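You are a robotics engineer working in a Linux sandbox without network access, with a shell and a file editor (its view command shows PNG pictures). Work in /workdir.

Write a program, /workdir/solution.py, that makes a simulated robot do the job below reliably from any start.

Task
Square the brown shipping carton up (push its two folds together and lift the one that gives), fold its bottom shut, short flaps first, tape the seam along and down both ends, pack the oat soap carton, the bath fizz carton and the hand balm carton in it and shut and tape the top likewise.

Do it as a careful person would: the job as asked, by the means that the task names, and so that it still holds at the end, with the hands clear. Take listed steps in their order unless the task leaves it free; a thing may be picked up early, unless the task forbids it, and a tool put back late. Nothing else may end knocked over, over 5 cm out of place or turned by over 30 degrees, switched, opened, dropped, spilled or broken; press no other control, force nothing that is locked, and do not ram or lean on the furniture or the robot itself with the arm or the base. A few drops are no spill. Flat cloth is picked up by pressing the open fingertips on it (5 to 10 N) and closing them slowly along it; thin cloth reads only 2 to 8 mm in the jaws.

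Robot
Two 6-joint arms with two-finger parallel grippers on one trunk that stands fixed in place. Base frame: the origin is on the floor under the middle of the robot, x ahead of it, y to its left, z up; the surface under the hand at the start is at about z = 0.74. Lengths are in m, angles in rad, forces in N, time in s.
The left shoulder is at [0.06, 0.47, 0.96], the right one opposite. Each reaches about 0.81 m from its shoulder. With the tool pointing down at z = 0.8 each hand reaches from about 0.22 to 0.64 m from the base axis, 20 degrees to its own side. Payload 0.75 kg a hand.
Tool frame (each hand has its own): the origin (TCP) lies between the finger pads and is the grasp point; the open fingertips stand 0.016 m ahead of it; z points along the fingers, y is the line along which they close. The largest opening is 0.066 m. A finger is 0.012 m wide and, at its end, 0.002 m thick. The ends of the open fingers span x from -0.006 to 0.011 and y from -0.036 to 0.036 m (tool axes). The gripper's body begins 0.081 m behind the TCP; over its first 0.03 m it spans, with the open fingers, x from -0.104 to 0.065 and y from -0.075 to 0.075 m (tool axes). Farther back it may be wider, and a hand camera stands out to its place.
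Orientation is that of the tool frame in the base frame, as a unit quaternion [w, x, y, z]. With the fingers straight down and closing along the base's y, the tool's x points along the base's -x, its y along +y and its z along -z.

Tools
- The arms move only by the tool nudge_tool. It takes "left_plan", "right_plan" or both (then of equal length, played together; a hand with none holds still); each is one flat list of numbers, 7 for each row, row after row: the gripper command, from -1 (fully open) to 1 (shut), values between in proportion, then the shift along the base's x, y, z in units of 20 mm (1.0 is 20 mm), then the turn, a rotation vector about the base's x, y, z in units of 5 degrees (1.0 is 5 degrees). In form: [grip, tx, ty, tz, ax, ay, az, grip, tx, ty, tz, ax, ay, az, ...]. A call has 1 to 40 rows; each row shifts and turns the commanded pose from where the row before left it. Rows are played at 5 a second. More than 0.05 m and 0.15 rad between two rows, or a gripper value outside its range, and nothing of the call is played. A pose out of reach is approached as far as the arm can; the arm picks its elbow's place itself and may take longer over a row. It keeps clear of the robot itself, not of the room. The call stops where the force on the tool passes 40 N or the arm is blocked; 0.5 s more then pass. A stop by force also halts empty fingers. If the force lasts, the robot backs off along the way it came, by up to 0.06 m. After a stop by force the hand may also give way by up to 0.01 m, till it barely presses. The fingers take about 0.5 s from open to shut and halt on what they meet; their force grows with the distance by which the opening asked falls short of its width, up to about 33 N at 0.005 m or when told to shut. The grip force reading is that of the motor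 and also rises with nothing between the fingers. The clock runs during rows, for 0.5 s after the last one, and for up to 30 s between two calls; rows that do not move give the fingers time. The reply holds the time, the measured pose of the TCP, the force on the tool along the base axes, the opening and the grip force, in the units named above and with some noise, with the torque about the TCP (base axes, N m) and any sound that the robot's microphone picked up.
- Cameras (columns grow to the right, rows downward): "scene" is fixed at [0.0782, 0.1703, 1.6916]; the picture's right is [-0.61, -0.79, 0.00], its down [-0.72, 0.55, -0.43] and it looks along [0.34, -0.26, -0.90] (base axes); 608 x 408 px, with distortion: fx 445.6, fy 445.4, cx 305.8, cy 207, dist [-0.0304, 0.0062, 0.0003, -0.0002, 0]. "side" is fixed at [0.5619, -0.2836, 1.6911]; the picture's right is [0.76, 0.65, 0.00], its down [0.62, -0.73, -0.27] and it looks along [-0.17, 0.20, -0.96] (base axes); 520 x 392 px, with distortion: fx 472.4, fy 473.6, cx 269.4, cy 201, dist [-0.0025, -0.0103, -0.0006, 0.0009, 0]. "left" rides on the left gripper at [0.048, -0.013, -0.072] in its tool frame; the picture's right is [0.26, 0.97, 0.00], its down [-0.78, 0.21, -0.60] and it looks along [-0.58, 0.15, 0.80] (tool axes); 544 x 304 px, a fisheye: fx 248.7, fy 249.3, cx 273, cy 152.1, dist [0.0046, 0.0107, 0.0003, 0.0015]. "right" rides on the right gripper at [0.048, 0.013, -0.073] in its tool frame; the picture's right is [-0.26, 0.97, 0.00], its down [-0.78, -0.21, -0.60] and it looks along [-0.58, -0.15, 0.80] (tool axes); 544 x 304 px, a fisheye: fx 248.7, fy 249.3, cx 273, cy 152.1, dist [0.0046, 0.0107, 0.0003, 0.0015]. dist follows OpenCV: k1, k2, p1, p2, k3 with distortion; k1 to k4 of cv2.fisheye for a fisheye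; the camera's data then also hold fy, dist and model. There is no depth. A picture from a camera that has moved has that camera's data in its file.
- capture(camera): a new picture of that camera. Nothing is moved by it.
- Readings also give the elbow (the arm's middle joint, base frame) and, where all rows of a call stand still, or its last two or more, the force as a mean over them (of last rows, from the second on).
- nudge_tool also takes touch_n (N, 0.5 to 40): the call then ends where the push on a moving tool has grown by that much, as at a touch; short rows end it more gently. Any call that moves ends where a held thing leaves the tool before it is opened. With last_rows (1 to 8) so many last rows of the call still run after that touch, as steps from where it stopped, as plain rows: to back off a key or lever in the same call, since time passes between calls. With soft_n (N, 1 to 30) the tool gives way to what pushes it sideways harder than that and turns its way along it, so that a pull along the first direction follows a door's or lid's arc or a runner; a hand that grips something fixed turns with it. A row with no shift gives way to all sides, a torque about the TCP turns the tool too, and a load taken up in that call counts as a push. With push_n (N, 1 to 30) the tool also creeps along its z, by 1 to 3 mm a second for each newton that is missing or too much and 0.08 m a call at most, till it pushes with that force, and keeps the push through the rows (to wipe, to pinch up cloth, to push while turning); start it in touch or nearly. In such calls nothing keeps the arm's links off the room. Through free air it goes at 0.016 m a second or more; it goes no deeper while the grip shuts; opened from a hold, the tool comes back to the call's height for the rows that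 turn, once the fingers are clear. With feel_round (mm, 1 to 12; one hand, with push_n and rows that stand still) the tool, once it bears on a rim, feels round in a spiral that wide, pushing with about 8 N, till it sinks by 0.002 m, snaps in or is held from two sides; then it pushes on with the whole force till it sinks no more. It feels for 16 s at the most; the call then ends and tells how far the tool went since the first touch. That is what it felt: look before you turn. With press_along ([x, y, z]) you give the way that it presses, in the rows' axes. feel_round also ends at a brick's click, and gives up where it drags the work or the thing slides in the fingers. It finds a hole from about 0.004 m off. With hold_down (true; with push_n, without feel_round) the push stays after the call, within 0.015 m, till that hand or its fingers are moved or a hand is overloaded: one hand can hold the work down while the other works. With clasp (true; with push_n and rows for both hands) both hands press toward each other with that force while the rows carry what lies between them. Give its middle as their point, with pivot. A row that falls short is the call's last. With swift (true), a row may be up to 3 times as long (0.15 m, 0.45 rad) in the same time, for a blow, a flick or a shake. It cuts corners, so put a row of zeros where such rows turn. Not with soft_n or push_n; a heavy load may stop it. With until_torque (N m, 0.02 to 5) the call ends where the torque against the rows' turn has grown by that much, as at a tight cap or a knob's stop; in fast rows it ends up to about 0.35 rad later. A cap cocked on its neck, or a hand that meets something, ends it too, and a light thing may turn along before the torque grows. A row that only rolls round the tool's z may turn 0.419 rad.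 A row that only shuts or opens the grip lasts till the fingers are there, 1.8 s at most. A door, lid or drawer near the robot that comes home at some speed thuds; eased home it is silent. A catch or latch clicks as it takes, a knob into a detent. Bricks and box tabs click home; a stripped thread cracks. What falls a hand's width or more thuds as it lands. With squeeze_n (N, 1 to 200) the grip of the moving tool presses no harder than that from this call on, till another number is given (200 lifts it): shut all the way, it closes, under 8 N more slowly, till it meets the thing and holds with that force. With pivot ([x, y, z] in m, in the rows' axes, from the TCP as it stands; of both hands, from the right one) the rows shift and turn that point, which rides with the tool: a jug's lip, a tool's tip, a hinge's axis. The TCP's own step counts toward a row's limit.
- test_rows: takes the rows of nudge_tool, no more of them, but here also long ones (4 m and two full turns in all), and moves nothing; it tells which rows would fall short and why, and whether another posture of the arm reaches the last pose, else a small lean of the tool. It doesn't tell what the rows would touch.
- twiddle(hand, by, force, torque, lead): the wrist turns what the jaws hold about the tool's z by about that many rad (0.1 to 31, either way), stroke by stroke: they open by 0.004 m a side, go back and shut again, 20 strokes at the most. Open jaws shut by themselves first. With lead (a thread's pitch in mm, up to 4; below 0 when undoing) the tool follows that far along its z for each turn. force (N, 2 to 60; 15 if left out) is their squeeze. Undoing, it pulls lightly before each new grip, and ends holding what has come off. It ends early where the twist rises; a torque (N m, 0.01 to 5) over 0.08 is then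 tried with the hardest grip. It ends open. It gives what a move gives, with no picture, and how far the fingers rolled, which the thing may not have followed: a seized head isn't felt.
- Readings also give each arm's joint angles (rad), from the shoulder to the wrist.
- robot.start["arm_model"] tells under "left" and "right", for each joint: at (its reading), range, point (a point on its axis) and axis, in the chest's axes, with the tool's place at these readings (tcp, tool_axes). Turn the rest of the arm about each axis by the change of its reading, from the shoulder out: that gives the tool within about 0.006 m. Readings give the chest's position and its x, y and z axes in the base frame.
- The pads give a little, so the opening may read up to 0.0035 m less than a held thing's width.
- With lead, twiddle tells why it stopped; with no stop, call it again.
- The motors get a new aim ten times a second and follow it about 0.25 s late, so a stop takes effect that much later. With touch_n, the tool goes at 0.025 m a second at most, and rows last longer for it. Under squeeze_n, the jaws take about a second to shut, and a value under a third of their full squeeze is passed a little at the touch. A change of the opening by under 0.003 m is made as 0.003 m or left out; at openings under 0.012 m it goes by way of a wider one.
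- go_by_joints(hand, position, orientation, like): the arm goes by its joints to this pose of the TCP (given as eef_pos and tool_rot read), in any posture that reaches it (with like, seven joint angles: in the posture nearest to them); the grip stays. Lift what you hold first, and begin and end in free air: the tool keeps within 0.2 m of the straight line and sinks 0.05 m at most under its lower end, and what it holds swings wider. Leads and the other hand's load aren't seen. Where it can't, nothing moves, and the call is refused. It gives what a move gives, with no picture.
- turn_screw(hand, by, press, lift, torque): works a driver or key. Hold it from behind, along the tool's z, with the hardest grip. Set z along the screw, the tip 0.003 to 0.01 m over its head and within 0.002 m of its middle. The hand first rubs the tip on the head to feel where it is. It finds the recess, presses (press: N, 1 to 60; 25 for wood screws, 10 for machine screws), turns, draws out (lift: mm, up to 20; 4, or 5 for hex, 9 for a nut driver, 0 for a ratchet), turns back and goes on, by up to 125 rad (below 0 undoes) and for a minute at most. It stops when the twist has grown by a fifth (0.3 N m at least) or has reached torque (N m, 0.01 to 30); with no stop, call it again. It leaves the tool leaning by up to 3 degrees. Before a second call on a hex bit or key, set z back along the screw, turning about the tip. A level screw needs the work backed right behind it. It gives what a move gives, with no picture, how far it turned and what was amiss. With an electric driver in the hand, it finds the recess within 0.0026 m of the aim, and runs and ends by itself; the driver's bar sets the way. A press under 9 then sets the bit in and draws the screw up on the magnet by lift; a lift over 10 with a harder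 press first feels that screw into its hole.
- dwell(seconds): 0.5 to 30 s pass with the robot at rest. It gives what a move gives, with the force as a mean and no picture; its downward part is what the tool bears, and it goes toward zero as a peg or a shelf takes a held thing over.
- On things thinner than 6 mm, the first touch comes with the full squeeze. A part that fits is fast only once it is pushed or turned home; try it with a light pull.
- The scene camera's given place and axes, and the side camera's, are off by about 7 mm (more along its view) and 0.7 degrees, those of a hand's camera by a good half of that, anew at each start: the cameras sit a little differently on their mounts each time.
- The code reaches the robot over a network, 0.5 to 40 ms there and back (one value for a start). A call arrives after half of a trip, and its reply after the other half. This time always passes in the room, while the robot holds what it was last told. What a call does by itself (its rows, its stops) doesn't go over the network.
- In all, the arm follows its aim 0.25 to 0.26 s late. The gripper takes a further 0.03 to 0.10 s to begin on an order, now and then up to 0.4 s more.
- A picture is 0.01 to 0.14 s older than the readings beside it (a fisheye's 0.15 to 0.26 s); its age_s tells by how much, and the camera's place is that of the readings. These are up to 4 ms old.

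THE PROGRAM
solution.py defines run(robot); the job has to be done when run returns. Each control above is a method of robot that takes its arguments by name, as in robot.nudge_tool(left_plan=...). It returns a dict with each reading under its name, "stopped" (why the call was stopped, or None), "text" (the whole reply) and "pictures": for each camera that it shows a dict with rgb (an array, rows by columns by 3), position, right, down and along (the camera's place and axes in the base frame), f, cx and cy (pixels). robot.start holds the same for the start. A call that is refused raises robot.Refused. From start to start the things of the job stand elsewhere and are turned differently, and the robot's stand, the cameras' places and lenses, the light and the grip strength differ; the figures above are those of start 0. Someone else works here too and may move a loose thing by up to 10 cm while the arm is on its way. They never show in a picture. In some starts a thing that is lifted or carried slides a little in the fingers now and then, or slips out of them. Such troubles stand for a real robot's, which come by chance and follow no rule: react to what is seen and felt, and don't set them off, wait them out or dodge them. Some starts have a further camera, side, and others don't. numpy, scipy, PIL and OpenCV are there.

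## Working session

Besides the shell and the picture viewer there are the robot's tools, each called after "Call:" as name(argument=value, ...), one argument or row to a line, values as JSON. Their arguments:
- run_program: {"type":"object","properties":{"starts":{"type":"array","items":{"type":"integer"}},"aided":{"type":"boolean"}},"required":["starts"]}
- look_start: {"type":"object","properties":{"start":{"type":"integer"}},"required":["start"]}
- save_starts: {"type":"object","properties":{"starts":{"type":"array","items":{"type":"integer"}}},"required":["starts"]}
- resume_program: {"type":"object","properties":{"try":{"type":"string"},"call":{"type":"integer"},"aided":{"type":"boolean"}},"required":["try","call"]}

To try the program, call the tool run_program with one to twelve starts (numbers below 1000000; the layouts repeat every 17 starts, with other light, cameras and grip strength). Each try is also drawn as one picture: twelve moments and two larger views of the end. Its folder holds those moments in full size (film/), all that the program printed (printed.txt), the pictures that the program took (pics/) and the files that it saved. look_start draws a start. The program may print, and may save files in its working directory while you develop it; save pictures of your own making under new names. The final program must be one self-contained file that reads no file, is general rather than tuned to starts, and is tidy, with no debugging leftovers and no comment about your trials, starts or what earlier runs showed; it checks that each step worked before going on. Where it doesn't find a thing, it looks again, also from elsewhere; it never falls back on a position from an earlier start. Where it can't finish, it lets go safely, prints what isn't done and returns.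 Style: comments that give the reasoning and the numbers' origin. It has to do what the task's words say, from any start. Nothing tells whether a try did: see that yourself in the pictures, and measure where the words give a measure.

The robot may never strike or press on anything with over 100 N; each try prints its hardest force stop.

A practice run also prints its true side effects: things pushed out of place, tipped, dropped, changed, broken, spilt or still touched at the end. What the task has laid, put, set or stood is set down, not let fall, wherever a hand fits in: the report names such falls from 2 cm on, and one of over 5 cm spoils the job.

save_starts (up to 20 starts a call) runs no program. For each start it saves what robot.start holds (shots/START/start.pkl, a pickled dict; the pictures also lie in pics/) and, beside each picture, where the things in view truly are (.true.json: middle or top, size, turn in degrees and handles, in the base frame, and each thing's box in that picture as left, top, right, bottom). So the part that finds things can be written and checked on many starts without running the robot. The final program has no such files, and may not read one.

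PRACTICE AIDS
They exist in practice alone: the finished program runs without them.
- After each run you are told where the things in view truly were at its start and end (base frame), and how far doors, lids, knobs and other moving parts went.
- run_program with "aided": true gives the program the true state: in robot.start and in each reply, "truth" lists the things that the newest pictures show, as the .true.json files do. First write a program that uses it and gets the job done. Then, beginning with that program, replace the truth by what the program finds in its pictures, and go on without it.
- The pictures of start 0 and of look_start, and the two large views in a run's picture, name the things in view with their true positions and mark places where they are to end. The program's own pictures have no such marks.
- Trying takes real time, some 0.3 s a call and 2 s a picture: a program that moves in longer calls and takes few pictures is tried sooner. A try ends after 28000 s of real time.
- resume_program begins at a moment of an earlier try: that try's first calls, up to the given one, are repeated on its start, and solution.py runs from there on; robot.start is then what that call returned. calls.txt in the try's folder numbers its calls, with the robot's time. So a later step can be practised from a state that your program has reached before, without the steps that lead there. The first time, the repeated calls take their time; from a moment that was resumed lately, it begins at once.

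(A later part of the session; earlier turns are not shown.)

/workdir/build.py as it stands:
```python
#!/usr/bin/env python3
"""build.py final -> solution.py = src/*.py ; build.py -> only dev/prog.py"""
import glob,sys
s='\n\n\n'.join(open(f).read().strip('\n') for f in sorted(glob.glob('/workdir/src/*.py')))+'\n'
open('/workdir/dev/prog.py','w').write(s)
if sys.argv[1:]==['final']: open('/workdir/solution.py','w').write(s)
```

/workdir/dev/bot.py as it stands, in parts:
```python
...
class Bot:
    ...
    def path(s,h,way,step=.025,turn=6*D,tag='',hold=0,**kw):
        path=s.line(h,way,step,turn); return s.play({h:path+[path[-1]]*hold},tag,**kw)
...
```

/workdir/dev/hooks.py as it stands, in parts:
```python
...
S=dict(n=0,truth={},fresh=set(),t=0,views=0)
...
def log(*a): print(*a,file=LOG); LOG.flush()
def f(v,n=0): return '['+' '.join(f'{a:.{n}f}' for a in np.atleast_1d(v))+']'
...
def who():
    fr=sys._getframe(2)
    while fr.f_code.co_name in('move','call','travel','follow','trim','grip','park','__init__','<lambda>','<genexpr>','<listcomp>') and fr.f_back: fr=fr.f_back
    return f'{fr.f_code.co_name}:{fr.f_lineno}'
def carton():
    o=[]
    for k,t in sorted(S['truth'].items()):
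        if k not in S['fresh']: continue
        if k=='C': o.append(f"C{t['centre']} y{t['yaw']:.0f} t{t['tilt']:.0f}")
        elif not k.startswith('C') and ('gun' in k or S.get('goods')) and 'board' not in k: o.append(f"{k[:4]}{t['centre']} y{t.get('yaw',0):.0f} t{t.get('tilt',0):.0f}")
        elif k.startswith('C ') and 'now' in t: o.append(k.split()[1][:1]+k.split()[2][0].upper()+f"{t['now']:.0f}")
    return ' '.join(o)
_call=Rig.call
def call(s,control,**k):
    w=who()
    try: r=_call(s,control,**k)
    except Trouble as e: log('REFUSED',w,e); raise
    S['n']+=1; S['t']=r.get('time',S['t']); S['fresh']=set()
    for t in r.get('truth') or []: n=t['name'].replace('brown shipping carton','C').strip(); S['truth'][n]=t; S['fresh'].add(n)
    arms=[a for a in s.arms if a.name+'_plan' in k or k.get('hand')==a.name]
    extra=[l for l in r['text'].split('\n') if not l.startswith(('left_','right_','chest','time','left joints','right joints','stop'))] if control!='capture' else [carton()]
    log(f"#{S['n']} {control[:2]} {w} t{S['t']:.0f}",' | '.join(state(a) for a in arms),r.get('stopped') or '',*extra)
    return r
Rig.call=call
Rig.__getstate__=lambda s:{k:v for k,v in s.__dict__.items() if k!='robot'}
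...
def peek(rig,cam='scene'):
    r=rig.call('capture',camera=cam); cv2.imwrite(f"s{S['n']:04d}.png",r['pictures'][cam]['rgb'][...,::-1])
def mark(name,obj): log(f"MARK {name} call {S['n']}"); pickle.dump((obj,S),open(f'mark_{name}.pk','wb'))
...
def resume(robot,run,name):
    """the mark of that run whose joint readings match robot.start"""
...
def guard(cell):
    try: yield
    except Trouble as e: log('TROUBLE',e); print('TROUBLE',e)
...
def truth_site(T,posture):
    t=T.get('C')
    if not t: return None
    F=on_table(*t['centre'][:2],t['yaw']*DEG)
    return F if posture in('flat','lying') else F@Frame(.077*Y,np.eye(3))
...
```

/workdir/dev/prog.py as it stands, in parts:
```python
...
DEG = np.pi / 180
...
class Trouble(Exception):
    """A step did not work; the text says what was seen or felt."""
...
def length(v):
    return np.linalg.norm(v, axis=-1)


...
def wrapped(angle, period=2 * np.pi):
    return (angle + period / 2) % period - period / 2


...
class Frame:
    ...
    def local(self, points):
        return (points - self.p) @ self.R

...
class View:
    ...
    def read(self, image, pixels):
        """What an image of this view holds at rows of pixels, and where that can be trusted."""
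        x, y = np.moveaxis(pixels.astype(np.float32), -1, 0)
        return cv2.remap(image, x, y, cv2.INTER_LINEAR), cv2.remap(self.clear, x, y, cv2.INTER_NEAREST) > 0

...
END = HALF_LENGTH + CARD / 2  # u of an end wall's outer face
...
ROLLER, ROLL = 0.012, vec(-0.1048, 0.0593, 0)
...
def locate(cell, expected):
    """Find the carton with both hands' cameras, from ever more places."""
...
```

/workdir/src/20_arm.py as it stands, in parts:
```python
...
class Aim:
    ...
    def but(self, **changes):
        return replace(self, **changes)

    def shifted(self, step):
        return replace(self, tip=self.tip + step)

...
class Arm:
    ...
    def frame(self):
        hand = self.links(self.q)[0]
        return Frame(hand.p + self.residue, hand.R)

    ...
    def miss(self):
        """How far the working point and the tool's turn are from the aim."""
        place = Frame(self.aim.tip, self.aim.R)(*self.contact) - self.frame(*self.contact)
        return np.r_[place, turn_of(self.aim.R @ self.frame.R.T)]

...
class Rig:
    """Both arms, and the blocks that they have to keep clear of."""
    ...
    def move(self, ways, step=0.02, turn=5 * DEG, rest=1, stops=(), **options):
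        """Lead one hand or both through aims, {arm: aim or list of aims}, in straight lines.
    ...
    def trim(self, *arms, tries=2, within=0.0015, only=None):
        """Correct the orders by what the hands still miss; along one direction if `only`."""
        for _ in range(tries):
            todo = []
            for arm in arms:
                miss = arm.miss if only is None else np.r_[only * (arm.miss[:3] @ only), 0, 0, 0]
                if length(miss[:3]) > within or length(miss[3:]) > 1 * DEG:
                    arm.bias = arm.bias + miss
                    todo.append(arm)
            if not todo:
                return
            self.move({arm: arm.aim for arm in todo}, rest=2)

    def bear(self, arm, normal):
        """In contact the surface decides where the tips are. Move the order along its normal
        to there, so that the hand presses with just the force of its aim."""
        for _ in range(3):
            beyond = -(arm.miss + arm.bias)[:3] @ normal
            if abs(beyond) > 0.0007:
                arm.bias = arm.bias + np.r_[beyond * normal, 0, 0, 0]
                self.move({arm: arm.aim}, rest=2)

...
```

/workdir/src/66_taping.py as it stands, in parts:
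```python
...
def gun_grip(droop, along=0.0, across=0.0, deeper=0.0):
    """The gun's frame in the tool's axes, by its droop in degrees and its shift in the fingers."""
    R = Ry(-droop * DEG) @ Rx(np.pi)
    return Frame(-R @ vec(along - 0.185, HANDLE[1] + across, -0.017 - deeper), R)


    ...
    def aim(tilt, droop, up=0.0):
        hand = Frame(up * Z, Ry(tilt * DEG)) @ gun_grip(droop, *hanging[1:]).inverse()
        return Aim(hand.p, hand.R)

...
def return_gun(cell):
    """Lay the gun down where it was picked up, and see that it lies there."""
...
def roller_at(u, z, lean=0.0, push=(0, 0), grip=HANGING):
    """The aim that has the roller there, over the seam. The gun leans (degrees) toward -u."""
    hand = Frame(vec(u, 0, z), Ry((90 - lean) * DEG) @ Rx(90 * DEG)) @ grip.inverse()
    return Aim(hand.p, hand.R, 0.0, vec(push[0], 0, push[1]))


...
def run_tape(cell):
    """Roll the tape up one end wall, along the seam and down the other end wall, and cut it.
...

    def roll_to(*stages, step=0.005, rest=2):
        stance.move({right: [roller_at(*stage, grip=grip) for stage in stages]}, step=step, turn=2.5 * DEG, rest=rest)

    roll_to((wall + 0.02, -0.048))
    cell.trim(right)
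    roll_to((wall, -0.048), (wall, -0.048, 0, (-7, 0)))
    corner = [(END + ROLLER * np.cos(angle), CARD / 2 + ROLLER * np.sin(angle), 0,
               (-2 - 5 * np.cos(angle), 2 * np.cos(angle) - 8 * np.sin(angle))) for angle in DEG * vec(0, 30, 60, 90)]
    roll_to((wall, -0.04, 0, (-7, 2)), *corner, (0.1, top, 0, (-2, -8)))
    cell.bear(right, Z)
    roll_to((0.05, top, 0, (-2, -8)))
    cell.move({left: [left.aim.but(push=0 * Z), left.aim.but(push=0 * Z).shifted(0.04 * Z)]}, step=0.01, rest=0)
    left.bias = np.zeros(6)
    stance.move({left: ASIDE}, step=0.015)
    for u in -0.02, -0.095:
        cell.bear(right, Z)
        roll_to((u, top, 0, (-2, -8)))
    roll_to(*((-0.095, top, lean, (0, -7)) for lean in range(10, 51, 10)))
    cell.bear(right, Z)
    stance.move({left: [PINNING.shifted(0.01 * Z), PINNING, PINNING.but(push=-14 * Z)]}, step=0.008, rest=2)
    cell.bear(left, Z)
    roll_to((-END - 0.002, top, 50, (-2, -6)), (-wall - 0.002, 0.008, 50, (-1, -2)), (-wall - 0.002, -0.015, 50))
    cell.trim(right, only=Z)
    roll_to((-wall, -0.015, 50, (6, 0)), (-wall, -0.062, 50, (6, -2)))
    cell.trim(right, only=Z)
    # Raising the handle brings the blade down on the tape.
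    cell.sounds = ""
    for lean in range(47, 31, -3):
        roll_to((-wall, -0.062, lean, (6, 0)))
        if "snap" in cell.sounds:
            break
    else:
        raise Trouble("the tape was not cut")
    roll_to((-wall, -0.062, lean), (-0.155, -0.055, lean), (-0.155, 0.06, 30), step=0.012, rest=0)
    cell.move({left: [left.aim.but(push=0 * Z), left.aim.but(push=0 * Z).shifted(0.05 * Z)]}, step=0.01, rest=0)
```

```bash
cd /workdir && python3 - <<'E'
p='src/20_arm.py'; s=open(p).read()
s=s.replace('''                if length(miss[:3]) > within or''','''                if length(miss[:3]) > 0.025:
                    raise Trouble(f"something holds the {arm.name} hand back")
                if length(miss[:3]) > within or''')
s=s.replace('''        for _ in range(3):
            beyond =''','''        for _ in range(3):
            if abs(arm.miss[:3] @ normal) > 0.012:
                raise Trouble(f"the {arm.name} hand does not bear on what it should")
            beyond =''')
open(p,'w').write(s)
p='src/66_taping.py'; s=open(p).read()
a=s.index('    def roll_to('); b=s.index('    cell.move({left: [left.aim.but(push=0 * Z), left.aim.but(push=0 * Z).shifted(0.04')
s=s[:a]+'''    def roll_to(*stages, exact=None, step=0.005):
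        stance.move({right: [roller_at(*stage, grip=grip) for stage in stages]}, step=step, turn=2.5 * DEG, rest=2)
        if exact is not None:
            cell.trim(right, within=0.003, only=stance.site.R @ exact)

    roll_to((wall + 0.02, -0.048))
    cell.trim(right)
    cell.sounds = ""
    roll_to((wall, -0.048), (wall, -0.048, 0, (-7, 0)))
    roll_to((wall, -0.04, 0, (-7, 2)), (wall, -0.003, 0, (-6, 2)), exact=Z)
    # A roller that presses on a corner jumps off it to either side, so corners are taken lightly.
    roll_to((wall, top + 0.002, 0, (-2, 2)), exact=Z)
    roll_to((END - 0.006, top + 0.002, 0, (-1, 0)), exact=X)
    roll_to((END - 0.008, top, 0, (-1, -8)))
    cell.bear(right, Z)
    roll_to((0.05, top, 0, (-2, -8)))
'''+s[b:]
a=s.index('    roll_to((-END - 0.002'); b=s.index('    # Raising the handle')
s=s[:a]+'''    roll_to((0.002 - END, top, 50, (-1, -7)), exact=X)
    roll_to((-wall - 0.003, top - 0.003, 50, (-1, 0)), exact=X)
    roll_to((-wall - 0.002, -0.01, 50, (0, -1)), exact=Z)
    roll_to((-wall, -0.01, 50, (6, -1)), (-wall, -0.062, 50, (6, -2)), exact=Z)
'''+s[b:]
s=s.replace("(-0.155, 0.06, 30), step=0.012, rest=0)","(-0.155, 0.06, 30), step=0.012)")
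open(p,'w').write(s)
p='dev/hooks.py'; s=open(p).read()
s=s.replace('''    return r
Rig.call=call''','''    if control=='nudge_tool' and S.get('watch') and any(w.startswith(x) for x in S['watch']):
        p=_call(s,'capture',camera='scene'); S['n']+=1; cv2.imwrite(f"s{S['n']:04d}.png",p['pictures']['scene']['rgb'][...,::-1]); S['fresh']=set()
        for t in p.get('truth') or []: n=t['name'].replace('brown shipping carton','C').strip(); S['truth'][n]=t; S['fresh'].add(n)
        T=truth_site(S['truth'],s.carton.posture); M=s.carton.mouth; R=s.right; g=S['truth'].get('red tape gun')
        log(f"      {S['n']} C",f(s.carton.frame.local(T.p)[:2]*1e3),f"{wrapped(T.yaw-M.yaw,np.pi)/DEG:.0f} t{S['truth']['C']['tilt']:.0f}",'R',f(M.local(R.frame(*R.contact))*1e3),f(R.force@M.R),'L',f(M.local(s.left.tip)*1e3),f(s.left.force@M.R),
            *(['gun err',f((g['centre']-(R.frame@gun_grip(*s.hanging))(-.1448,.0503,0))@M.R*1e3),f((g['handles'][0]-(R.frame@gun_grip(*s.hanging))(-.238,.033,0))@M.R*1e3)] if R.held is not None and g else []))
    return r
Rig.call=call''')
s=s.replace("'travel','follow','trim'","'travel','follow','roll_to','trim'")
open(p,'w').write(s)
E
./build.py
cat > solution.py <<'E'
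import sys; sys.path.insert(0,'/workdir/dev')
from hooks import *
def run(robot):
    cell=resume(robot,'058','lifted')
    with guard(cell):
        S['watch']=('run_tape','bear')
        run_tape(cell); mark('taped',cell)
        S['watch']=()
        return_gun(cell); mark('returned',cell)
        locate(cell,cell.carton); peek(cell); mark('located',cell)
E
```

```text
(no output)
```

Call:
resume_program(
  try="058_start8",
  call=257,
  aided=true,
)

```text
start 8: the program ran to its end; ended at 425 s after 65 calls; force stops 0; side effects: carton back bottom is still touched; ct gun is still touched; picture: runs/059_start8/film.png
truly, at the start (base frame, m): brown shipping carton middle [0.401, -0.083, 0.742], turned -76.0 degrees; oat soap carton middle [0.41, 0.243, 0.764], turned -52.0 degrees; brown shipping carton inside top [0.358, -0.094, 0.818], turned -76.0 degrees; bath fizz carton middle [0.484, 0.281, 0.768], turned -52.0 degrees; hand balm carton middle [0.545, 0.334, 0.765], turned -52.0 degrees; green work board middle [0.48, 0.284, 0.744], turned -52.0 degrees; brown shipping carton left bottom flap middle [0.31, -0.069, 0.748], turned to 0.0 degrees (shut 90.0, open 0.0); brown shipping carton front bottom flap middle [0.315, -0.104, 0.742], turned to 0.0 degrees (shut 90.0, open 0.0); brown shipping carton left wall middle [0.392, -0.049, 0.748], turned to 2.0 degrees (shut 90.0, open 0.0); brown shipping carton left top flap middle [0.475, -0.028, 0.748], turned to 0.0 degrees (shut 90.0, open 0.0); brown shipping carton back bottom flap middle [0.351, -0.25, 0.751], turned to 0.0 degrees (shut 90.0, open 0.0); brown shipping carton front top flap middle [0.487, -0.062, 0.742], turned to 0.0 degrees (shut 90.0, open 0.0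); brown shipping carton back wall middle [0.437, -0.228, 0.751], turned to 178.0 degrees (shut 90.0, open 0.0); brown shipping carton right bottom flap middle [0.363, -0.283, 0.744], turned to -0.0 degrees (shut 90.0, open 0.0); brown shipping carton right wall middle [0.446, -0.263, 0.744], turned to 2.0 degrees (shut 90.0, open 0.0); brown shipping carton back top flap middle [0.523, -0.207, 0.751], turned to 0.0 degrees (shut 90.0, open 0.0)
truly, at the end (base frame, m): brown shipping carton middle [0.307, -0.207, 0.866], turned -33.0 degrees; oat soap carton middle [0.41, 0.243, 0.764], turned -52.0 degrees; brown shipping carton inside top [0.349, -0.142, 0.911], turned -33.0 degrees; bath fizz carton middle [0.484, 0.281, 0.768], turned -52.0 degrees; hand balm carton middle [0.545, 0.334, 0.765], turned -52.0 degrees; brown shipping carton back bottom flap middle [0.374, -0.112, 0.917], turned to 90.4 degrees (shut 90.0, open 0.0); brown shipping carton back wall middle [0.395, -0.08, 0.866], turned to 92.2 degrees (shut 90.0, open 0.0); red tape gun middle [0.212, -0.058, 1.003], turned -35.0 degrees; brown shipping carton left bottom flap middle [0.288, -0.105, 0.911], turned to 93.8 degrees (shut 90.0, open 0.0); brown shipping carton front bottom flap middle [0.328, -0.174, 0.917], turned to 90.4 degrees (shut 90.0, open 0.0); brown shipping carton right bottom flap middle [0.414, -0.182, 0.911], turned to 92.8 degrees (shut 90.0, open 0.0); brown shipping carton left wall middle [0.257, -0.083, 0.866], turned to 87.8 degrees (shut 90.0, open 0.0); brown shipping carton right wall middle [0.445, -0.204, 0.866], turned to 87.8 degrees (shut 90.0, open 0.0); brown shipping carton left top flap middle [0.257, -0.083, 0.782], turned to -0.0 degrees (shut 90.0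, open 0.0); brown shipping carton front top flap middle [0.307, -0.206, 0.778], turned to 1.1 degrees (shut 90.0, open 0.0); brown shipping carton right top flap middle [0.445, -0.204, 0.782], turned to 0.0 degrees (shut 90.0, open 0.0)
truly, parts that move: brown shipping carton left bottom flap turns from 90 (shut) to 0 (open) degrees: 0 at the start, 0 to 97.6 on the way, 93.8 at the end; brown shipping carton front bottom flap turns from 90 (shut) to 0 (open) degrees: 0 at the start, 0 to 90.6 on the way, 90.4 at the end; brown shipping carton left wall turns from 90 (shut) to 0 (open) degrees: 2 at the start, 2 to 87.8 on the way, 87.8 at the end; brown shipping carton left top flap turns from 90 (shut) to 0 (open) degrees: 0 at the start, 0 to 0 on the way, -0 at the end; brown shipping carton back bottom flap turns from 90 (shut) to 0 (open) degrees: 0 at the start, 0 to 90.4 on the way, 90.4 at the end; brown shipping carton front top flap turns from 90 (shut) to 0 (open) degrees: 0 at the start, 0 to 3.4 on the way, 1.1 at the end; brown shipping carton back wall turns from 90 (shut) to 0 (open) degrees: 178 at the start, 92.2 to 178 on the way, 92.2 at the end; brown shipping carton right bottom flap turns from 90 (shut) to 0 (open) degrees: -0 at the start, -0 to 92.9 on the way, 92.8 at the end
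TROUBLE the tape was not cut
```

```bash
cd /workdir && W=200 ./st | tail -70; ./vv 263 330 6 0.43
```

```text
resume /workdir/runs/058_start8/mark_lifted.pk 0.0
#258 go run_tape:1725 t354 r[0.541 -0.392 1.043] e[-0 0 2][0 -0 0] F[-4 0 -6] w22 
#259 go run_tape:1725 t356 r[0.521 -0.239 1.172] e[-0 0 -12][-1 2 -0] F[0 0 -5] w22 
#260 go run_tape:1725 t358 r[0.523 -0.231 1.070] e[-1 2 -2][-0 0 0] F[4 1 -3] w22 
#262 ca init:43 t359   C[0.297, -0.202, 0.866] y-34 t90 bB90 bW92 fB90 fT3 lB98 lT-0 lW88 rB93 rT0 rW88 red [0.524, -0.26, 1.03] y62 t91
   grip [49.8 4.2 1.2 -1.5]
#263 nu run_tape:1734 t361 r[0.503 -0.222 1.047] e[0 1 -2][0 0 0] F[3 0 -3] w22 
      264 C [-4 -3] -1 t90 R [145 1 -50] [2 2 -3] L [-30 12 7] [2 1 16] gun err [-2 -8 -3] [-3 -9 -4]
#265 nu run_tape:1735 t362 r[0.503 -0.223 1.049] e[0 -1 -1][-0 0 -0] F[3 1 -4] w22 
      266 C [-4 -3] -1 t90 R [147 -0 -49] [2 2 -4] L [-30 12 7] [2 1 16] gun err [-2 -8 -4] [-2 -9 -3]
#267 nu run_tape:1737 t365 r[0.478 -0.205 1.049] e[-12 8 0][1 1 1] F[7 -2 -3] w22  heard: rip
      268 C [-5 -3] -1 t90 R [112 0 -48] [7 2 -3] L [-30 12 7] [1 2 16] gun err [1 -7 -3] [-7 -9 -4]
#269 nu run_tape:1738 t368 r[0.479 -0.204 1.097] e[-11 11 3][1 1 1] F[4 -2 -6] w22  heard: rip
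      270 C [-5 -3] -1 t90 R [110 3 -0] [4 1 -6] L [-30 12 7] [1 2 16] gun err [2 -7 -3] [-7 -9 -5]
#271 nu run_tape:1740 t369 r[0.480 -0.206 1.117] e[-9 9 4][1 1 -0] F[1 -0 -6] w22 
      272 C [-5 -3] -1 t90 R [114 3 20] [1 -0 -6] L [-30 12 7] [4 1 15] gun err [-2 -7 -5] [-3 -9 -5]
#273 nu run_tape:1740 t370 r[0.482 -0.206 1.114] e[-6 9 1][1 1 -0] F[3 1 -3] w22 
      274 C [-5 -3] -1 t90 R [115 4 17] [2 3 -3] L [-30 12 7] [3 1 15] gun err [-2 -7 -5] [-3 -9 -5]
#275 nu run_tape:1741 t372 r[0.469 -0.199 1.114] e[-2 4 0][1 -0 -0] F[3 0 1] w22 
      276 C [-5 -3] -1 t90 R [104 3 16] [2 2 1] L [-30 12 7] [3 1 15] gun err [-2 -7 -5] [-3 -8 -5]
#277 nu run_tape:1741 t373 r[0.471 -0.203 1.114] e[1 1 1][0 -0 -1] F[-2 -1 -7] w22 
      278 C [-5 -3] -1 t90 R [109 1 16] [-1 -2 -7] L [-30 12 7] [3 1 16] gun err [-2 -8 -5] [-3 -8 -5]
#279 nu run_tape:1742 t375 r[0.471 -0.204 1.113] e[3 -2 2][0 -0 -0] F[0 -1 9] w22  heard: rip
      280 C [-5 -3] -1 t90 R [109 -0 15] [1 -1 9] L [-30 12 6] [4 0 15] gun err [-2 -7 -5] [-3 -9 -5]
#281 nu bear:456 t376 r[0.471 -0.203 1.113] e[2 -2 2][0 0 -0] F[-2 -1 3] w22 
      282 C [-5 -3] -1 t90 R [108 -1 15] [-1 -2 3] L [-30 12 6] [2 2 15] gun err [-2 -7 -5] [-2 -9 -5]
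#283 nu run_tape:1744 t380 r[0.421 -0.170 1.113] e[-2 2 2][1 0 -0] F[2 -1 4] w22  heard: rip, rip
      284 C [-5 -3] -1 t90 R [47 0 16] [2 1 4] L [-30 12 6] [2 1 15] gun err [-3 -7 -6] [-3 -7 -5]
#285 nu run_tape:1745 t382 l[0.313 -0.117 0.955] e[-1 1 -3][1 0 -0] F[1 1 -2] w66 
      286 C [-5 -4] -1 t90 R [46 -0 16] [0 1 4] L [-39 0 38] [1 1 -2] gun err [-3 -7 -6] [-3 -8 -5]
#287 nu run_tape:1747 t384 l[0.405 -0.029 0.978] e[3 3 1][0 -0 0] F[-3 2 -0] w66 
      288 C [-5 -4] -1 t90 R [46 -1 16] [1 1 3] L [-9 124 61] [-3 0 -0] gun err [-2 -7 -6] [-2 -8 -5]
#289 nu run_tape:1750 t388 r[0.362 -0.132 1.113] e[-3 3 2][1 0 -0] F[3 1 6] w22  heard: rip, rip
      290 C [-4 -3] -1 t90 R [-24 1 16] [3 2 6] L [-9 123 61] [-3 -0 0] gun err [-2 -6 -6] [-2 -7 -5]
#291 nu run_tape:1750 t392 r[0.296 -0.091 1.112] e[-8 2 2][0 1 -0] F[1 1 3] w22  heard: rip, rip
      292 C [-9 -2] -1 t90 R [-103 -3 15] [1 1 3] L [-9 123 61] [-2 -0 -1] gun err [-2 -6 -6] [-1 -6 -6]
#293 nu run_tape:1751 t400 r[0.178 -0.013 1.075] e[-0 -2 1][-0 0 1] F[-0 -2 2] w22  heard: rip
      294 C [-5 -0] -1 t90 R [-94 -2 14] [1 -2 2] L [-8 123 61] [-2 0 -0] gun err [3 -6 -4] [3 -3 -5]
#295 nu run_tape:1751 t401 r[0.176 -0.011 1.073] e[-0 -1 0][0 1 0] F[1 -2 3] w22 
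      296 C [-4 -1] -1 t90 R [-94 -1 14] [2 -2 3] L [-8 123 61] [-1 -0 0] gun err [4 -5 -4] [3 -3 -5]
#297 nu bear:456 t402 r[0.176 -0.011 1.073] e[0 -2 1][-0 0 0] F[-1 -0 3] w22 
      298 C [-5 -0] -1 t90 R [-94 -1 14] [-1 -1 3] L [-8 123 61] [-1 0 1] gun err [3 -5 -4] [3 -3 -4]
#299 nu run_tape:1753 t407 l[0.369 -0.101 0.925] e[-1 -2 6][-1 0 0] F[-0 0 23] w66 
      300 C [-5 -0] -1 t90 R [-94 -1 14] [-1 0 5] L [-0 44 8] [-1 -0 23] gun err [3 -5 -4] [2 -3 -5]
#301 nu bear:456 t408 l[0.369 -0.099 0.925] e[-2 0 7][0 -0 -0] F[1 -1 16] w66 
      302 C [-5 -0] -1 t90 R [-94 -2 14] [-2 0 4] L [-2 46 8] [1 -0 16] gun err [3 -4 -4] [3 -3 -5]
#303 nu run_tape:1755 t410 r[0.161 -0.003 1.071] e[0 -3 -1][-0 0 0] F[2 -3 0] w22  heard: rip
      304 C [-5 -0] -1 t90 R [-110 -2 13] [3 -2 0] L [-2 46 8] [1 -0 15] gun err [3 -5 -3] [2 -3 -5]
#305 nu run_tape:1756 t411 r[0.146 0.007 1.072] e[-1 -1 2][1 0 -0] F[-0 -3 -5] w22 
      306 C [-5 -0] -1 t90 R [-129 -1 13] [1 -3 -5] L [-2 46 8] [0 -0 16] gun err [3 -4 -5] [3 -2 -5]
#307 nu run_tape:1757 t413 r[0.148 0.007 1.047] e[-1 0 -3][1 0 -0] F[0 -1 -4] w22 
      308 C [-5 -0] -1 t90 R [-128 -0 -13] [1 -0 -4] L [-2 46 8] [1 -0 16] gun err [3 -4 -5] [3 -3 -4]
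#309 nu run_tape:1758 t417 r[0.160 0.002 0.997] e[9 -7 2][0 -0 -1] F[-4 3 -2] w23  heard: rip
      310 C [-4 -1] -1 t90 R [-114 -1 -60] [-5 0 -2] L [-2 46 8] [0 1 15] gun err [2 -6 -9] [7 -3 -1]
#311 nu run_tape:1762 t418 r[0.163 0.001 1.003] e[11 -5 5][-1 -2 -0] F[-6 7 -3] w23 
      312 C [-4 -1] -1 t90 R [-114 2 -57] [-9 3 -3] L [-2 46 8] [1 -0 15] gun err [2 -7 -9] [7 -3 -2]
#313 nu run_tape:1762 t420 r[0.167 -0.003 1.010] e[9 -3 5][-0 -2 0] F[-5 7 -3] w23 
      314 C [-4 -1] -1 t90 R [-117 2 -57] [-8 3 -3] L [-2 46 8] [-0 -0 16] gun err [1 -7 -10] [6 -3 -2]
#315 nu run_tape:1762 t421 r[0.172 -0.007 1.017] e[7 -2 6][-0 -1 0] F[-6 8 -2] w23 
      316 C [-4 -1] -1 t90 R [-119 2 -56] [-10 3 -2] L [-2 46 8] [-0 0 15] gun err [1 -7 -9] [6 -2 -3]
#317 nu run_tape:1762 t422 r[0.177 -0.011 1.022] e[6 -1 7][-0 -1 1] F[-7 8 -1] w23 
      318 C [-3 -1] -1 t90 R [-121 2 -55] [-10 3 -1] L [-2 46 8] [0 0 15] gun err [-0 -7 -10] [6 -3 -3]
#319 nu run_tape:1762 t424 r[0.189 -0.017 1.028] e[12 -4 9][-1 -2 1] F[-4 8 0] w23 
      320 C [5 -1] 0 t90 R [-113 3 -53] [-8 4 0] L [-2 46 8] [-0 -0 16] gun err [-0 -7 -10] [7 -3 -3]
#321 nu run_tape:1762 t425 r[0.195 -0.021 1.032] e[10 -3 9][-0 -2 0] F[-6 6 0] w23 
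      322 C [5 -1] 0 t90 R [-116 3 -53] [-8 2 0] L [-2 46 8] [1 -1 15] gun err [-1 -7 -10] [6 -3 -3]
TROUBLE the tape was not cut
```

View /workdir/v/m.png

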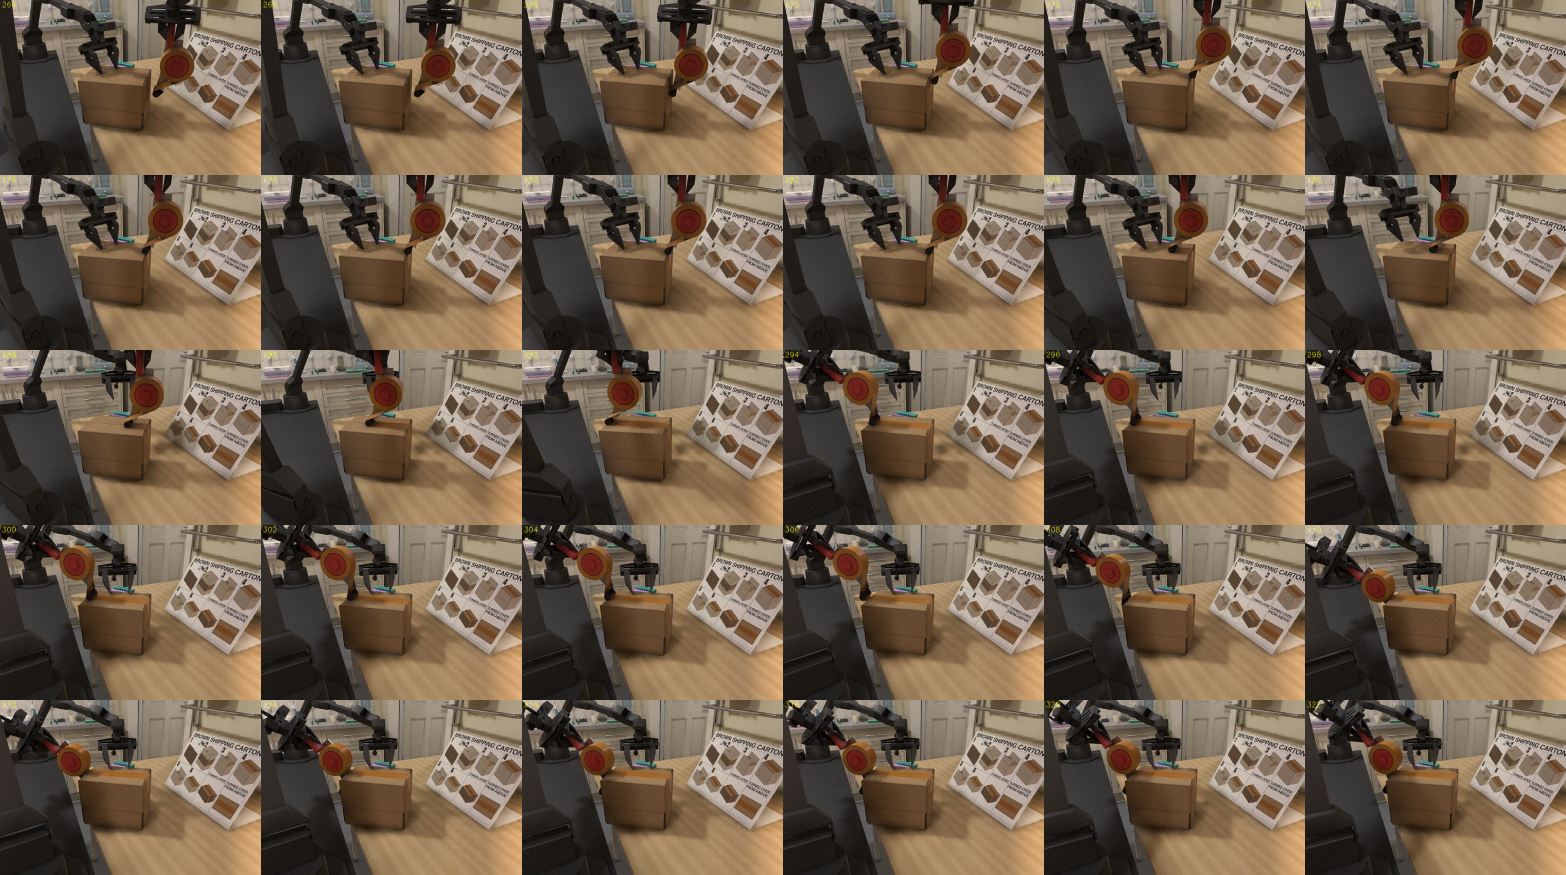

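```bash
cd /workdir && cut -c1-200 runs/035*/log.txt | head -40; grep -n "cut\|down\|wall" runs/035*/solution.py | cut -c1-260; grep -n "snap$\|snap,\|: snap\|, snap" runs/0[23]*/log.txt | cut -c1-220
```

```text
frame [ 0.3597 -0.148   0.917 ] -31.0
#249 cut47 t302 r[0.152 -0.010 1.014] e[5 -0 -14][-3 -1 -1] F[-4 5 -4] w22 
#250 cut44 t303 r[0.160 -0.014 1.020] e[5 -0 -14][-2 -1 -1] F[-4 5 -4] w22  heard: snap
#251 cut41 t304 r[0.166 -0.018 1.028] e[4 1 -12][-2 -2 -0] F[-5 5 -3] w22 
#252 off t309 r[0.167 -0.017 1.159] e[-3 6 -17][-2 -1 0] F[0 1 -6] w22 
#253 snap scene a 
   gun in tool [ 38. -13.  43.] [-21.  -1. -31.] ang 51.0 89 -34.0 [0.2, -0.041, 1.116]
#254  t311 l[0.376 -0.101 0.969] e[-0 -2 -16][1 1 0] F[-1 1 -2] w66 
#255  t313 l[0.329 0.112 1.052] e[-1 -8 2][-1 2 -0] F[1 -2 1] w66 
#256 snap scene b 
   gun in tool [ 39. -13.  43.] [-21.  -1. -31.] ang 51.0 89 -33.0 [0.2, -0.042, 1.118]
#257 out t317 r[0.332 -0.260 1.188] e[-2 1 -6][0 0 -1] F[-2 -1 -7] w22 
#258 back t326 r[0.497 -0.476 0.985] e[-3 3 -4][0 3 0] F[-4 0 -5] w22 
#259 back t327 r[0.498 -0.504 0.962] e[-4 2 -4][1 2 -0] F[-3 0 -5] w22 
#260 snap scene c 
   gun in tool [ 33. -20.  42.] [-25.  -6. -33.] ang 52.0 51 23.0 [0.52, -0.471, 0.921]
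#261 trim t328 r[0.504 -0.506 0.962] e[2 0 -4][-0 1 0] F[0 0 -4] w22 
#262 trim t330 r[0.504 -0.507 0.961] e[2 -1 -5][-0 1 0] F[4 -0 -4] w22 
#263 lay50 t332 r[0.499 -0.509 0.921] e[2 -1 9][-0 -1 0] F[-0 0 -3] w22 
#264 snap scene d50 
   gun in tool [ 33. -19.  40.] [-25.  -6. -34.] ang 51.0 48 21.0 [0.524, -0.477, 0.882]
#265 lay35 t334 r[0.469 -0.525 0.879] e[2 -3 3][-0 -1 -1] F[3 -2 0] w22 
#266 snap scene d35 
   gun in tool [ 39. -20.  32.] [-33.  -6. -29.] ang 40.0 37 22.0 [0.499, -0.491, 0.849]
#267 lay20 t336 r[0.451 -0.535 0.844] e[5 -2 11][-0 -2 -0] F[-0 -1 0] w22 
#268 snap scene d20 
   gun in tool [ 42. -21.  22.] [-40.  -6. -22.] ang 28.0 24 23.0 [0.483, -0.498, 0.824]
#269 lay8 t338 r[0.443 -0.540 0.804] e[5 -3 10][-0 -2 -0] F[0 -1 0] w22 
#270 snap scene d8 
   gun in tool [ 44. -21.  11.] [-47.  -6. -15.] ang 15.0 11 24.0 [0.476, -0.502, 0.796]
#271 lay0 t339 r[0.442 -0.540 0.779] e[5 -3 11][-0 -2 -0] F[1 -0 0] w22 
#272 snap scene d0 
   gun in tool [ 43. -21.   5.] [-49.  -5.  -9.] ang 8.0 4 24.0 [0.473, -0.503, 0.777]
#273 open t341 r[0.438 -0.540 0.774] e[1 -3 6][-0 -1 -0] F[0 -0 1] w50 
#274  t343 r[0.431 -0.538 0.891] e[-5 -1 -7][0 1 -0] F[-0 1 -2] w50 
#275 snap scene e 
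   gun in tool [ 45.  -9. 124.] [-48.   6. 120.] ang 2.0 0 24.0 [0.473, -0.508, 0.769]
MARK taped call 275
#276 lookR t352 r[0.525 -0.325 0.972] e[-0 -4 0][-0 -2 -1] F[-4 -1 -1] w66 
#277 lookR t355 r[0.513 -0.272 0.993] e[0 -3 0][0 -1 -1] F[-6 -1 -1] w66 
3:MARK='/workdir/runs/034_start8/mark_down.pk'
26:    for lam in (47,44,41): go((-.134,-.05,lam,6,-2),tag=f'cut{lam}')
runs/028_start8/log.txt:37:#222 press5 t298 r[0.476 -0.221 1.051] e[8 -8 2][-1 -2 0] F[7 -0 -3] w22  heard: snap
runs/030_start8/log.txt:16:#208 up t261 r[0.439 -0.151 1.151] e[-59 70 29][14 12 4] F[-2 -1 -5] w22  heard: snap
runs/034_start8/log.txt:17:#249 cut42 t302 r[0.163 -0.017 1.024] e[5 0 -14][-2 -2 -1] F[-3 6 -4] w22  heard: snap
runs/035_start8/log.txt:3:#250 cut44 t303 r[0.160 -0.014 1.020] e[5 -0 -14][-2 -1 -1] F[-4 5 -4] w22  heard: snap
```

View /workdir/runs/059_start8/film.png

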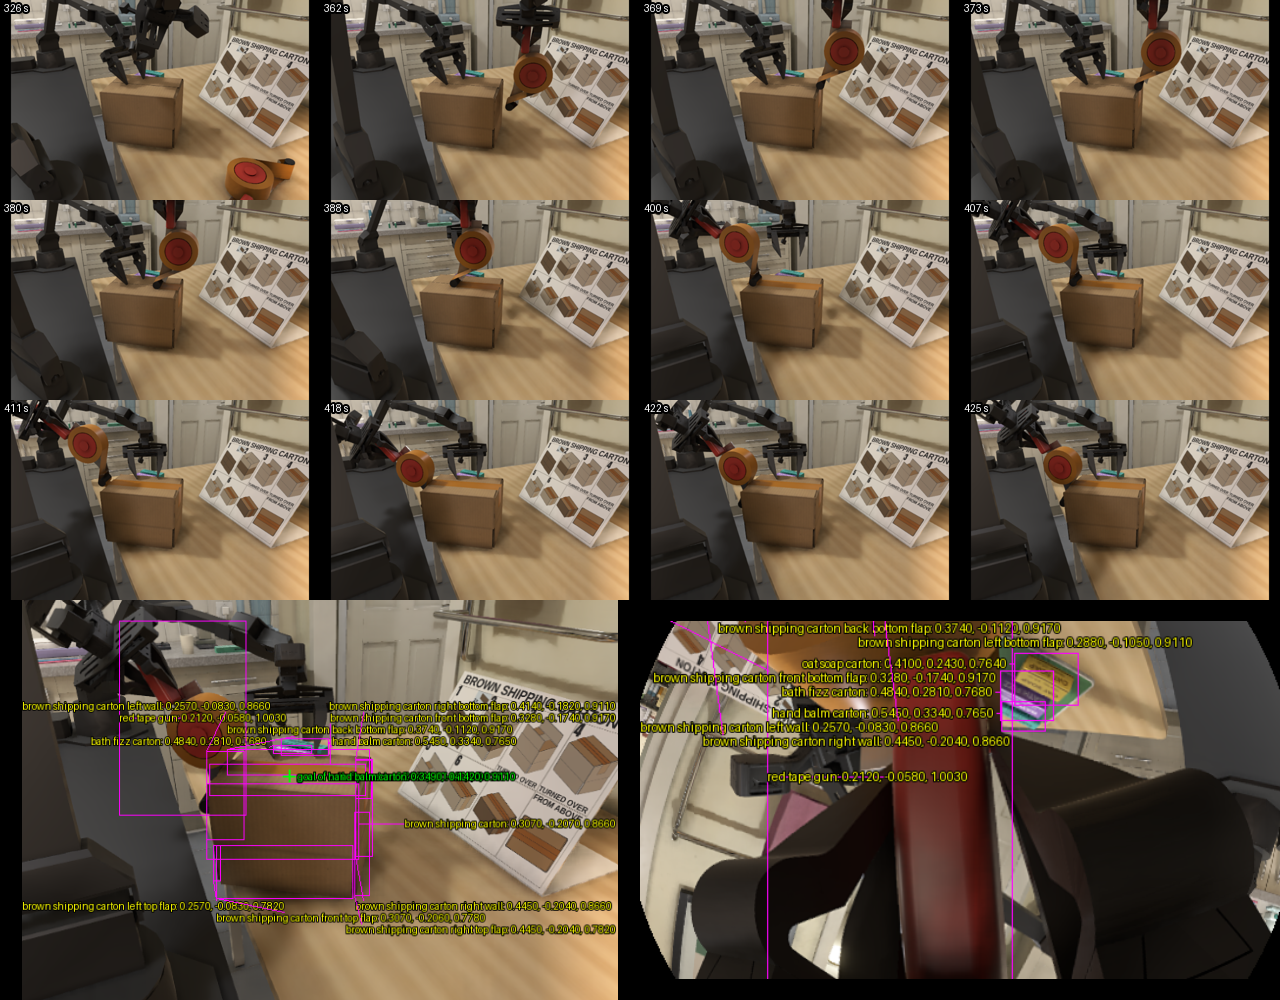

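```bash
cd /workdir && python3 - <<'E'
p='src/66_taping.py'; s=open(p).read()
a=s.index('    roll_to((-wall, -0.01, 50, (6, -1))'); 
s=s[:a]+'''    roll_to((-wall, -0.01, 50, (6, -1)), (-wall, -0.054, 50, (6, -2)), exact=Z)
    cut_tape(cell, roll_to)


def cut_tape(cell, roll_to):
    # Raising the handle brings the blade down on the tape, which has to be kept taut.
    left, wall = cell.left, END + ROLLER
    cell.sounds = ""
    for lean, z in zip(range(47, 31, -3), np.linspace(-0.058, -0.073, 6)):
        roll_to((-wall, z, lean, (6, -3)))
        if "snap" in cell.sounds:
            break
    else:
        raise Trouble("the tape was not cut")
    roll_to((-wall, z, lean), (-0.155, -0.055, lean), (-0.155, 0.06, 30), step=0.012)
    cell.move({left: [left.aim.but(push=0 * Z), left.aim.but(push=0 * Z).shifted(0.05 * Z)]}, step=0.01, rest=0)
'''
open(p,'w').write(s)
E
./build.py
cat > solution.py <<'E'
import sys; sys.path.insert(0,'/workdir/dev')
from hooks import *
def run(robot):
    cell=resume(robot,'058','lifted')
    _c=prog.cut_tape
    def cut(cell,roll_to):
        mark('down',cell); S['watch']=('cut_tape',); _c(cell,roll_to)
    prog.cut_tape=cut
    with guard(cell):
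        run_tape(cell); mark('taped',cell)
        S['watch']=()
        return_gun(cell); mark('returned',cell)
        locate(cell,cell.carton); peek(cell); mark('located',cell)
E
```

```text
(no output)
```

Call:
resume_program(
  try="058_start8",
  call=257,
  aided=true,
)

```text
start 8: the program ran to its end; ended at 425 s after 42 calls; force stops 0; side effects: carton back bottom is still touched; ct gun is still touched; picture: runs/060_start8/film.png
truly, at the start (base frame, m): brown shipping carton middle [0.401, -0.083, 0.742], turned -76.0 degrees; oat soap carton middle [0.41, 0.243, 0.764], turned -52.0 degrees; brown shipping carton inside top [0.358, -0.094, 0.818], turned -76.0 degrees; bath fizz carton middle [0.484, 0.281, 0.768], turned -52.0 degrees; hand balm carton middle [0.545, 0.334, 0.765], turned -52.0 degrees; green work board middle [0.48, 0.284, 0.744], turned -52.0 degrees; brown shipping carton left bottom flap middle [0.31, -0.069, 0.748], turned to 0.0 degrees (shut 90.0, open 0.0); brown shipping carton front bottom flap middle [0.315, -0.104, 0.742], turned to 0.0 degrees (shut 90.0, open 0.0); brown shipping carton left wall middle [0.392, -0.049, 0.748], turned to 2.0 degrees (shut 90.0, open 0.0); brown shipping carton left top flap middle [0.475, -0.028, 0.748], turned to 0.0 degrees (shut 90.0, open 0.0); brown shipping carton back bottom flap middle [0.351, -0.25, 0.751], turned to 0.0 degrees (shut 90.0, open 0.0); brown shipping carton front top flap middle [0.487, -0.062, 0.742], turned to 0.0 degrees (shut 90.0, open 0.0); brown shipping carton back wall middle [0.437, -0.228, 0.751], turned to 178.0 degrees (shut 90.0, open 0.0); brown shipping carton right bottom flap middle [0.363, -0.283, 0.744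], turned to -0.0 degrees (shut 90.0, open 0.0); brown shipping carton right wall middle [0.446, -0.263, 0.744], turned to 2.0 degrees (shut 90.0, open 0.0); brown shipping carton back top flap middle [0.523, -0.207, 0.751], turned to 0.0 degrees (shut 90.0, open 0.0)
truly, at the end (base frame, m): brown shipping carton middle [0.312, -0.21, 0.866], turned -32.0 degrees; oat soap carton middle [0.41, 0.243, 0.764], turned -52.0 degrees; brown shipping carton inside top [0.353, -0.145, 0.911], turned -32.0 degrees; bath fizz carton middle [0.484, 0.281, 0.768], turned -52.0 degrees; hand balm carton middle [0.545, 0.334, 0.765], turned -52.0 degrees; brown shipping carton back bottom flap middle [0.379, -0.115, 0.917], turned to 90.4 degrees (shut 90.0, open 0.0); brown shipping carton back wall middle [0.399, -0.083, 0.866], turned to 92.2 degrees (shut 90.0, open 0.0); brown shipping carton left bottom flap middle [0.293, -0.108, 0.911], turned to 93.6 degrees (shut 90.0, open 0.0); red tape gun middle [0.21, -0.056, 0.99], turned -34.0 degrees; brown shipping carton front bottom flap middle [0.333, -0.178, 0.917], turned to 90.4 degrees (shut 90.0, open 0.0); brown shipping carton right bottom flap middle [0.419, -0.185, 0.911], turned to 92.9 degrees (shut 90.0, open 0.0); brown shipping carton left wall middle [0.261, -0.087, 0.866], turned to 87.8 degrees (shut 90.0, open 0.0); brown shipping carton right wall middle [0.45, -0.206, 0.866], turned to 87.8 degrees (shut 90.0, open 0.0); brown shipping carton left top flap middle [0.261, -0.087, 0.782], turned to -0.0 degrees (shut 90.0, open 0.0); brown shipping carton front top flap middle [0.313, -0.209, 0.778], turned to 1.1 degrees (shut 90.0, open 0.0); brown shipping carton right top flap middle [0.45, -0.206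, 0.782], turned to 0.0 degrees (shut 90.0, open 0.0)
truly, parts that move: brown shipping carton left bottom flap turns from 90 (shut) to 0 (open) degrees: 0 at the start, 0 to 97.6 on the way, 93.6 at the end; brown shipping carton front bottom flap turns from 90 (shut) to 0 (open) degrees: 0 at the start, 0 to 90.6 on the way, 90.4 at the end; brown shipping carton left wall turns from 90 (shut) to 0 (open) degrees: 2 at the start, 2 to 87.8 on the way, 87.8 at the end; brown shipping carton left top flap turns from 90 (shut) to 0 (open) degrees: 0 at the start, 0 to 0 on the way, -0 at the end; brown shipping carton back bottom flap turns from 90 (shut) to 0 (open) degrees: 0 at the start, 0 to 90.4 on the way, 90.4 at the end; brown shipping carton front top flap turns from 90 (shut) to 0 (open) degrees: 0 at the start, 0 to 3.5 on the way, 1.1 at the end; brown shipping carton back wall turns from 90 (shut) to 0 (open) degrees: 178 at the start, 92.2 to 178 on the way, 92.2 at the end; brown shipping carton right bottom flap turns from 90 (shut) to 0 (open) degrees: -0 at the start, -0 to 92.9 on the way, 92.9 at the end
TROUBLE the tape was not cut
```

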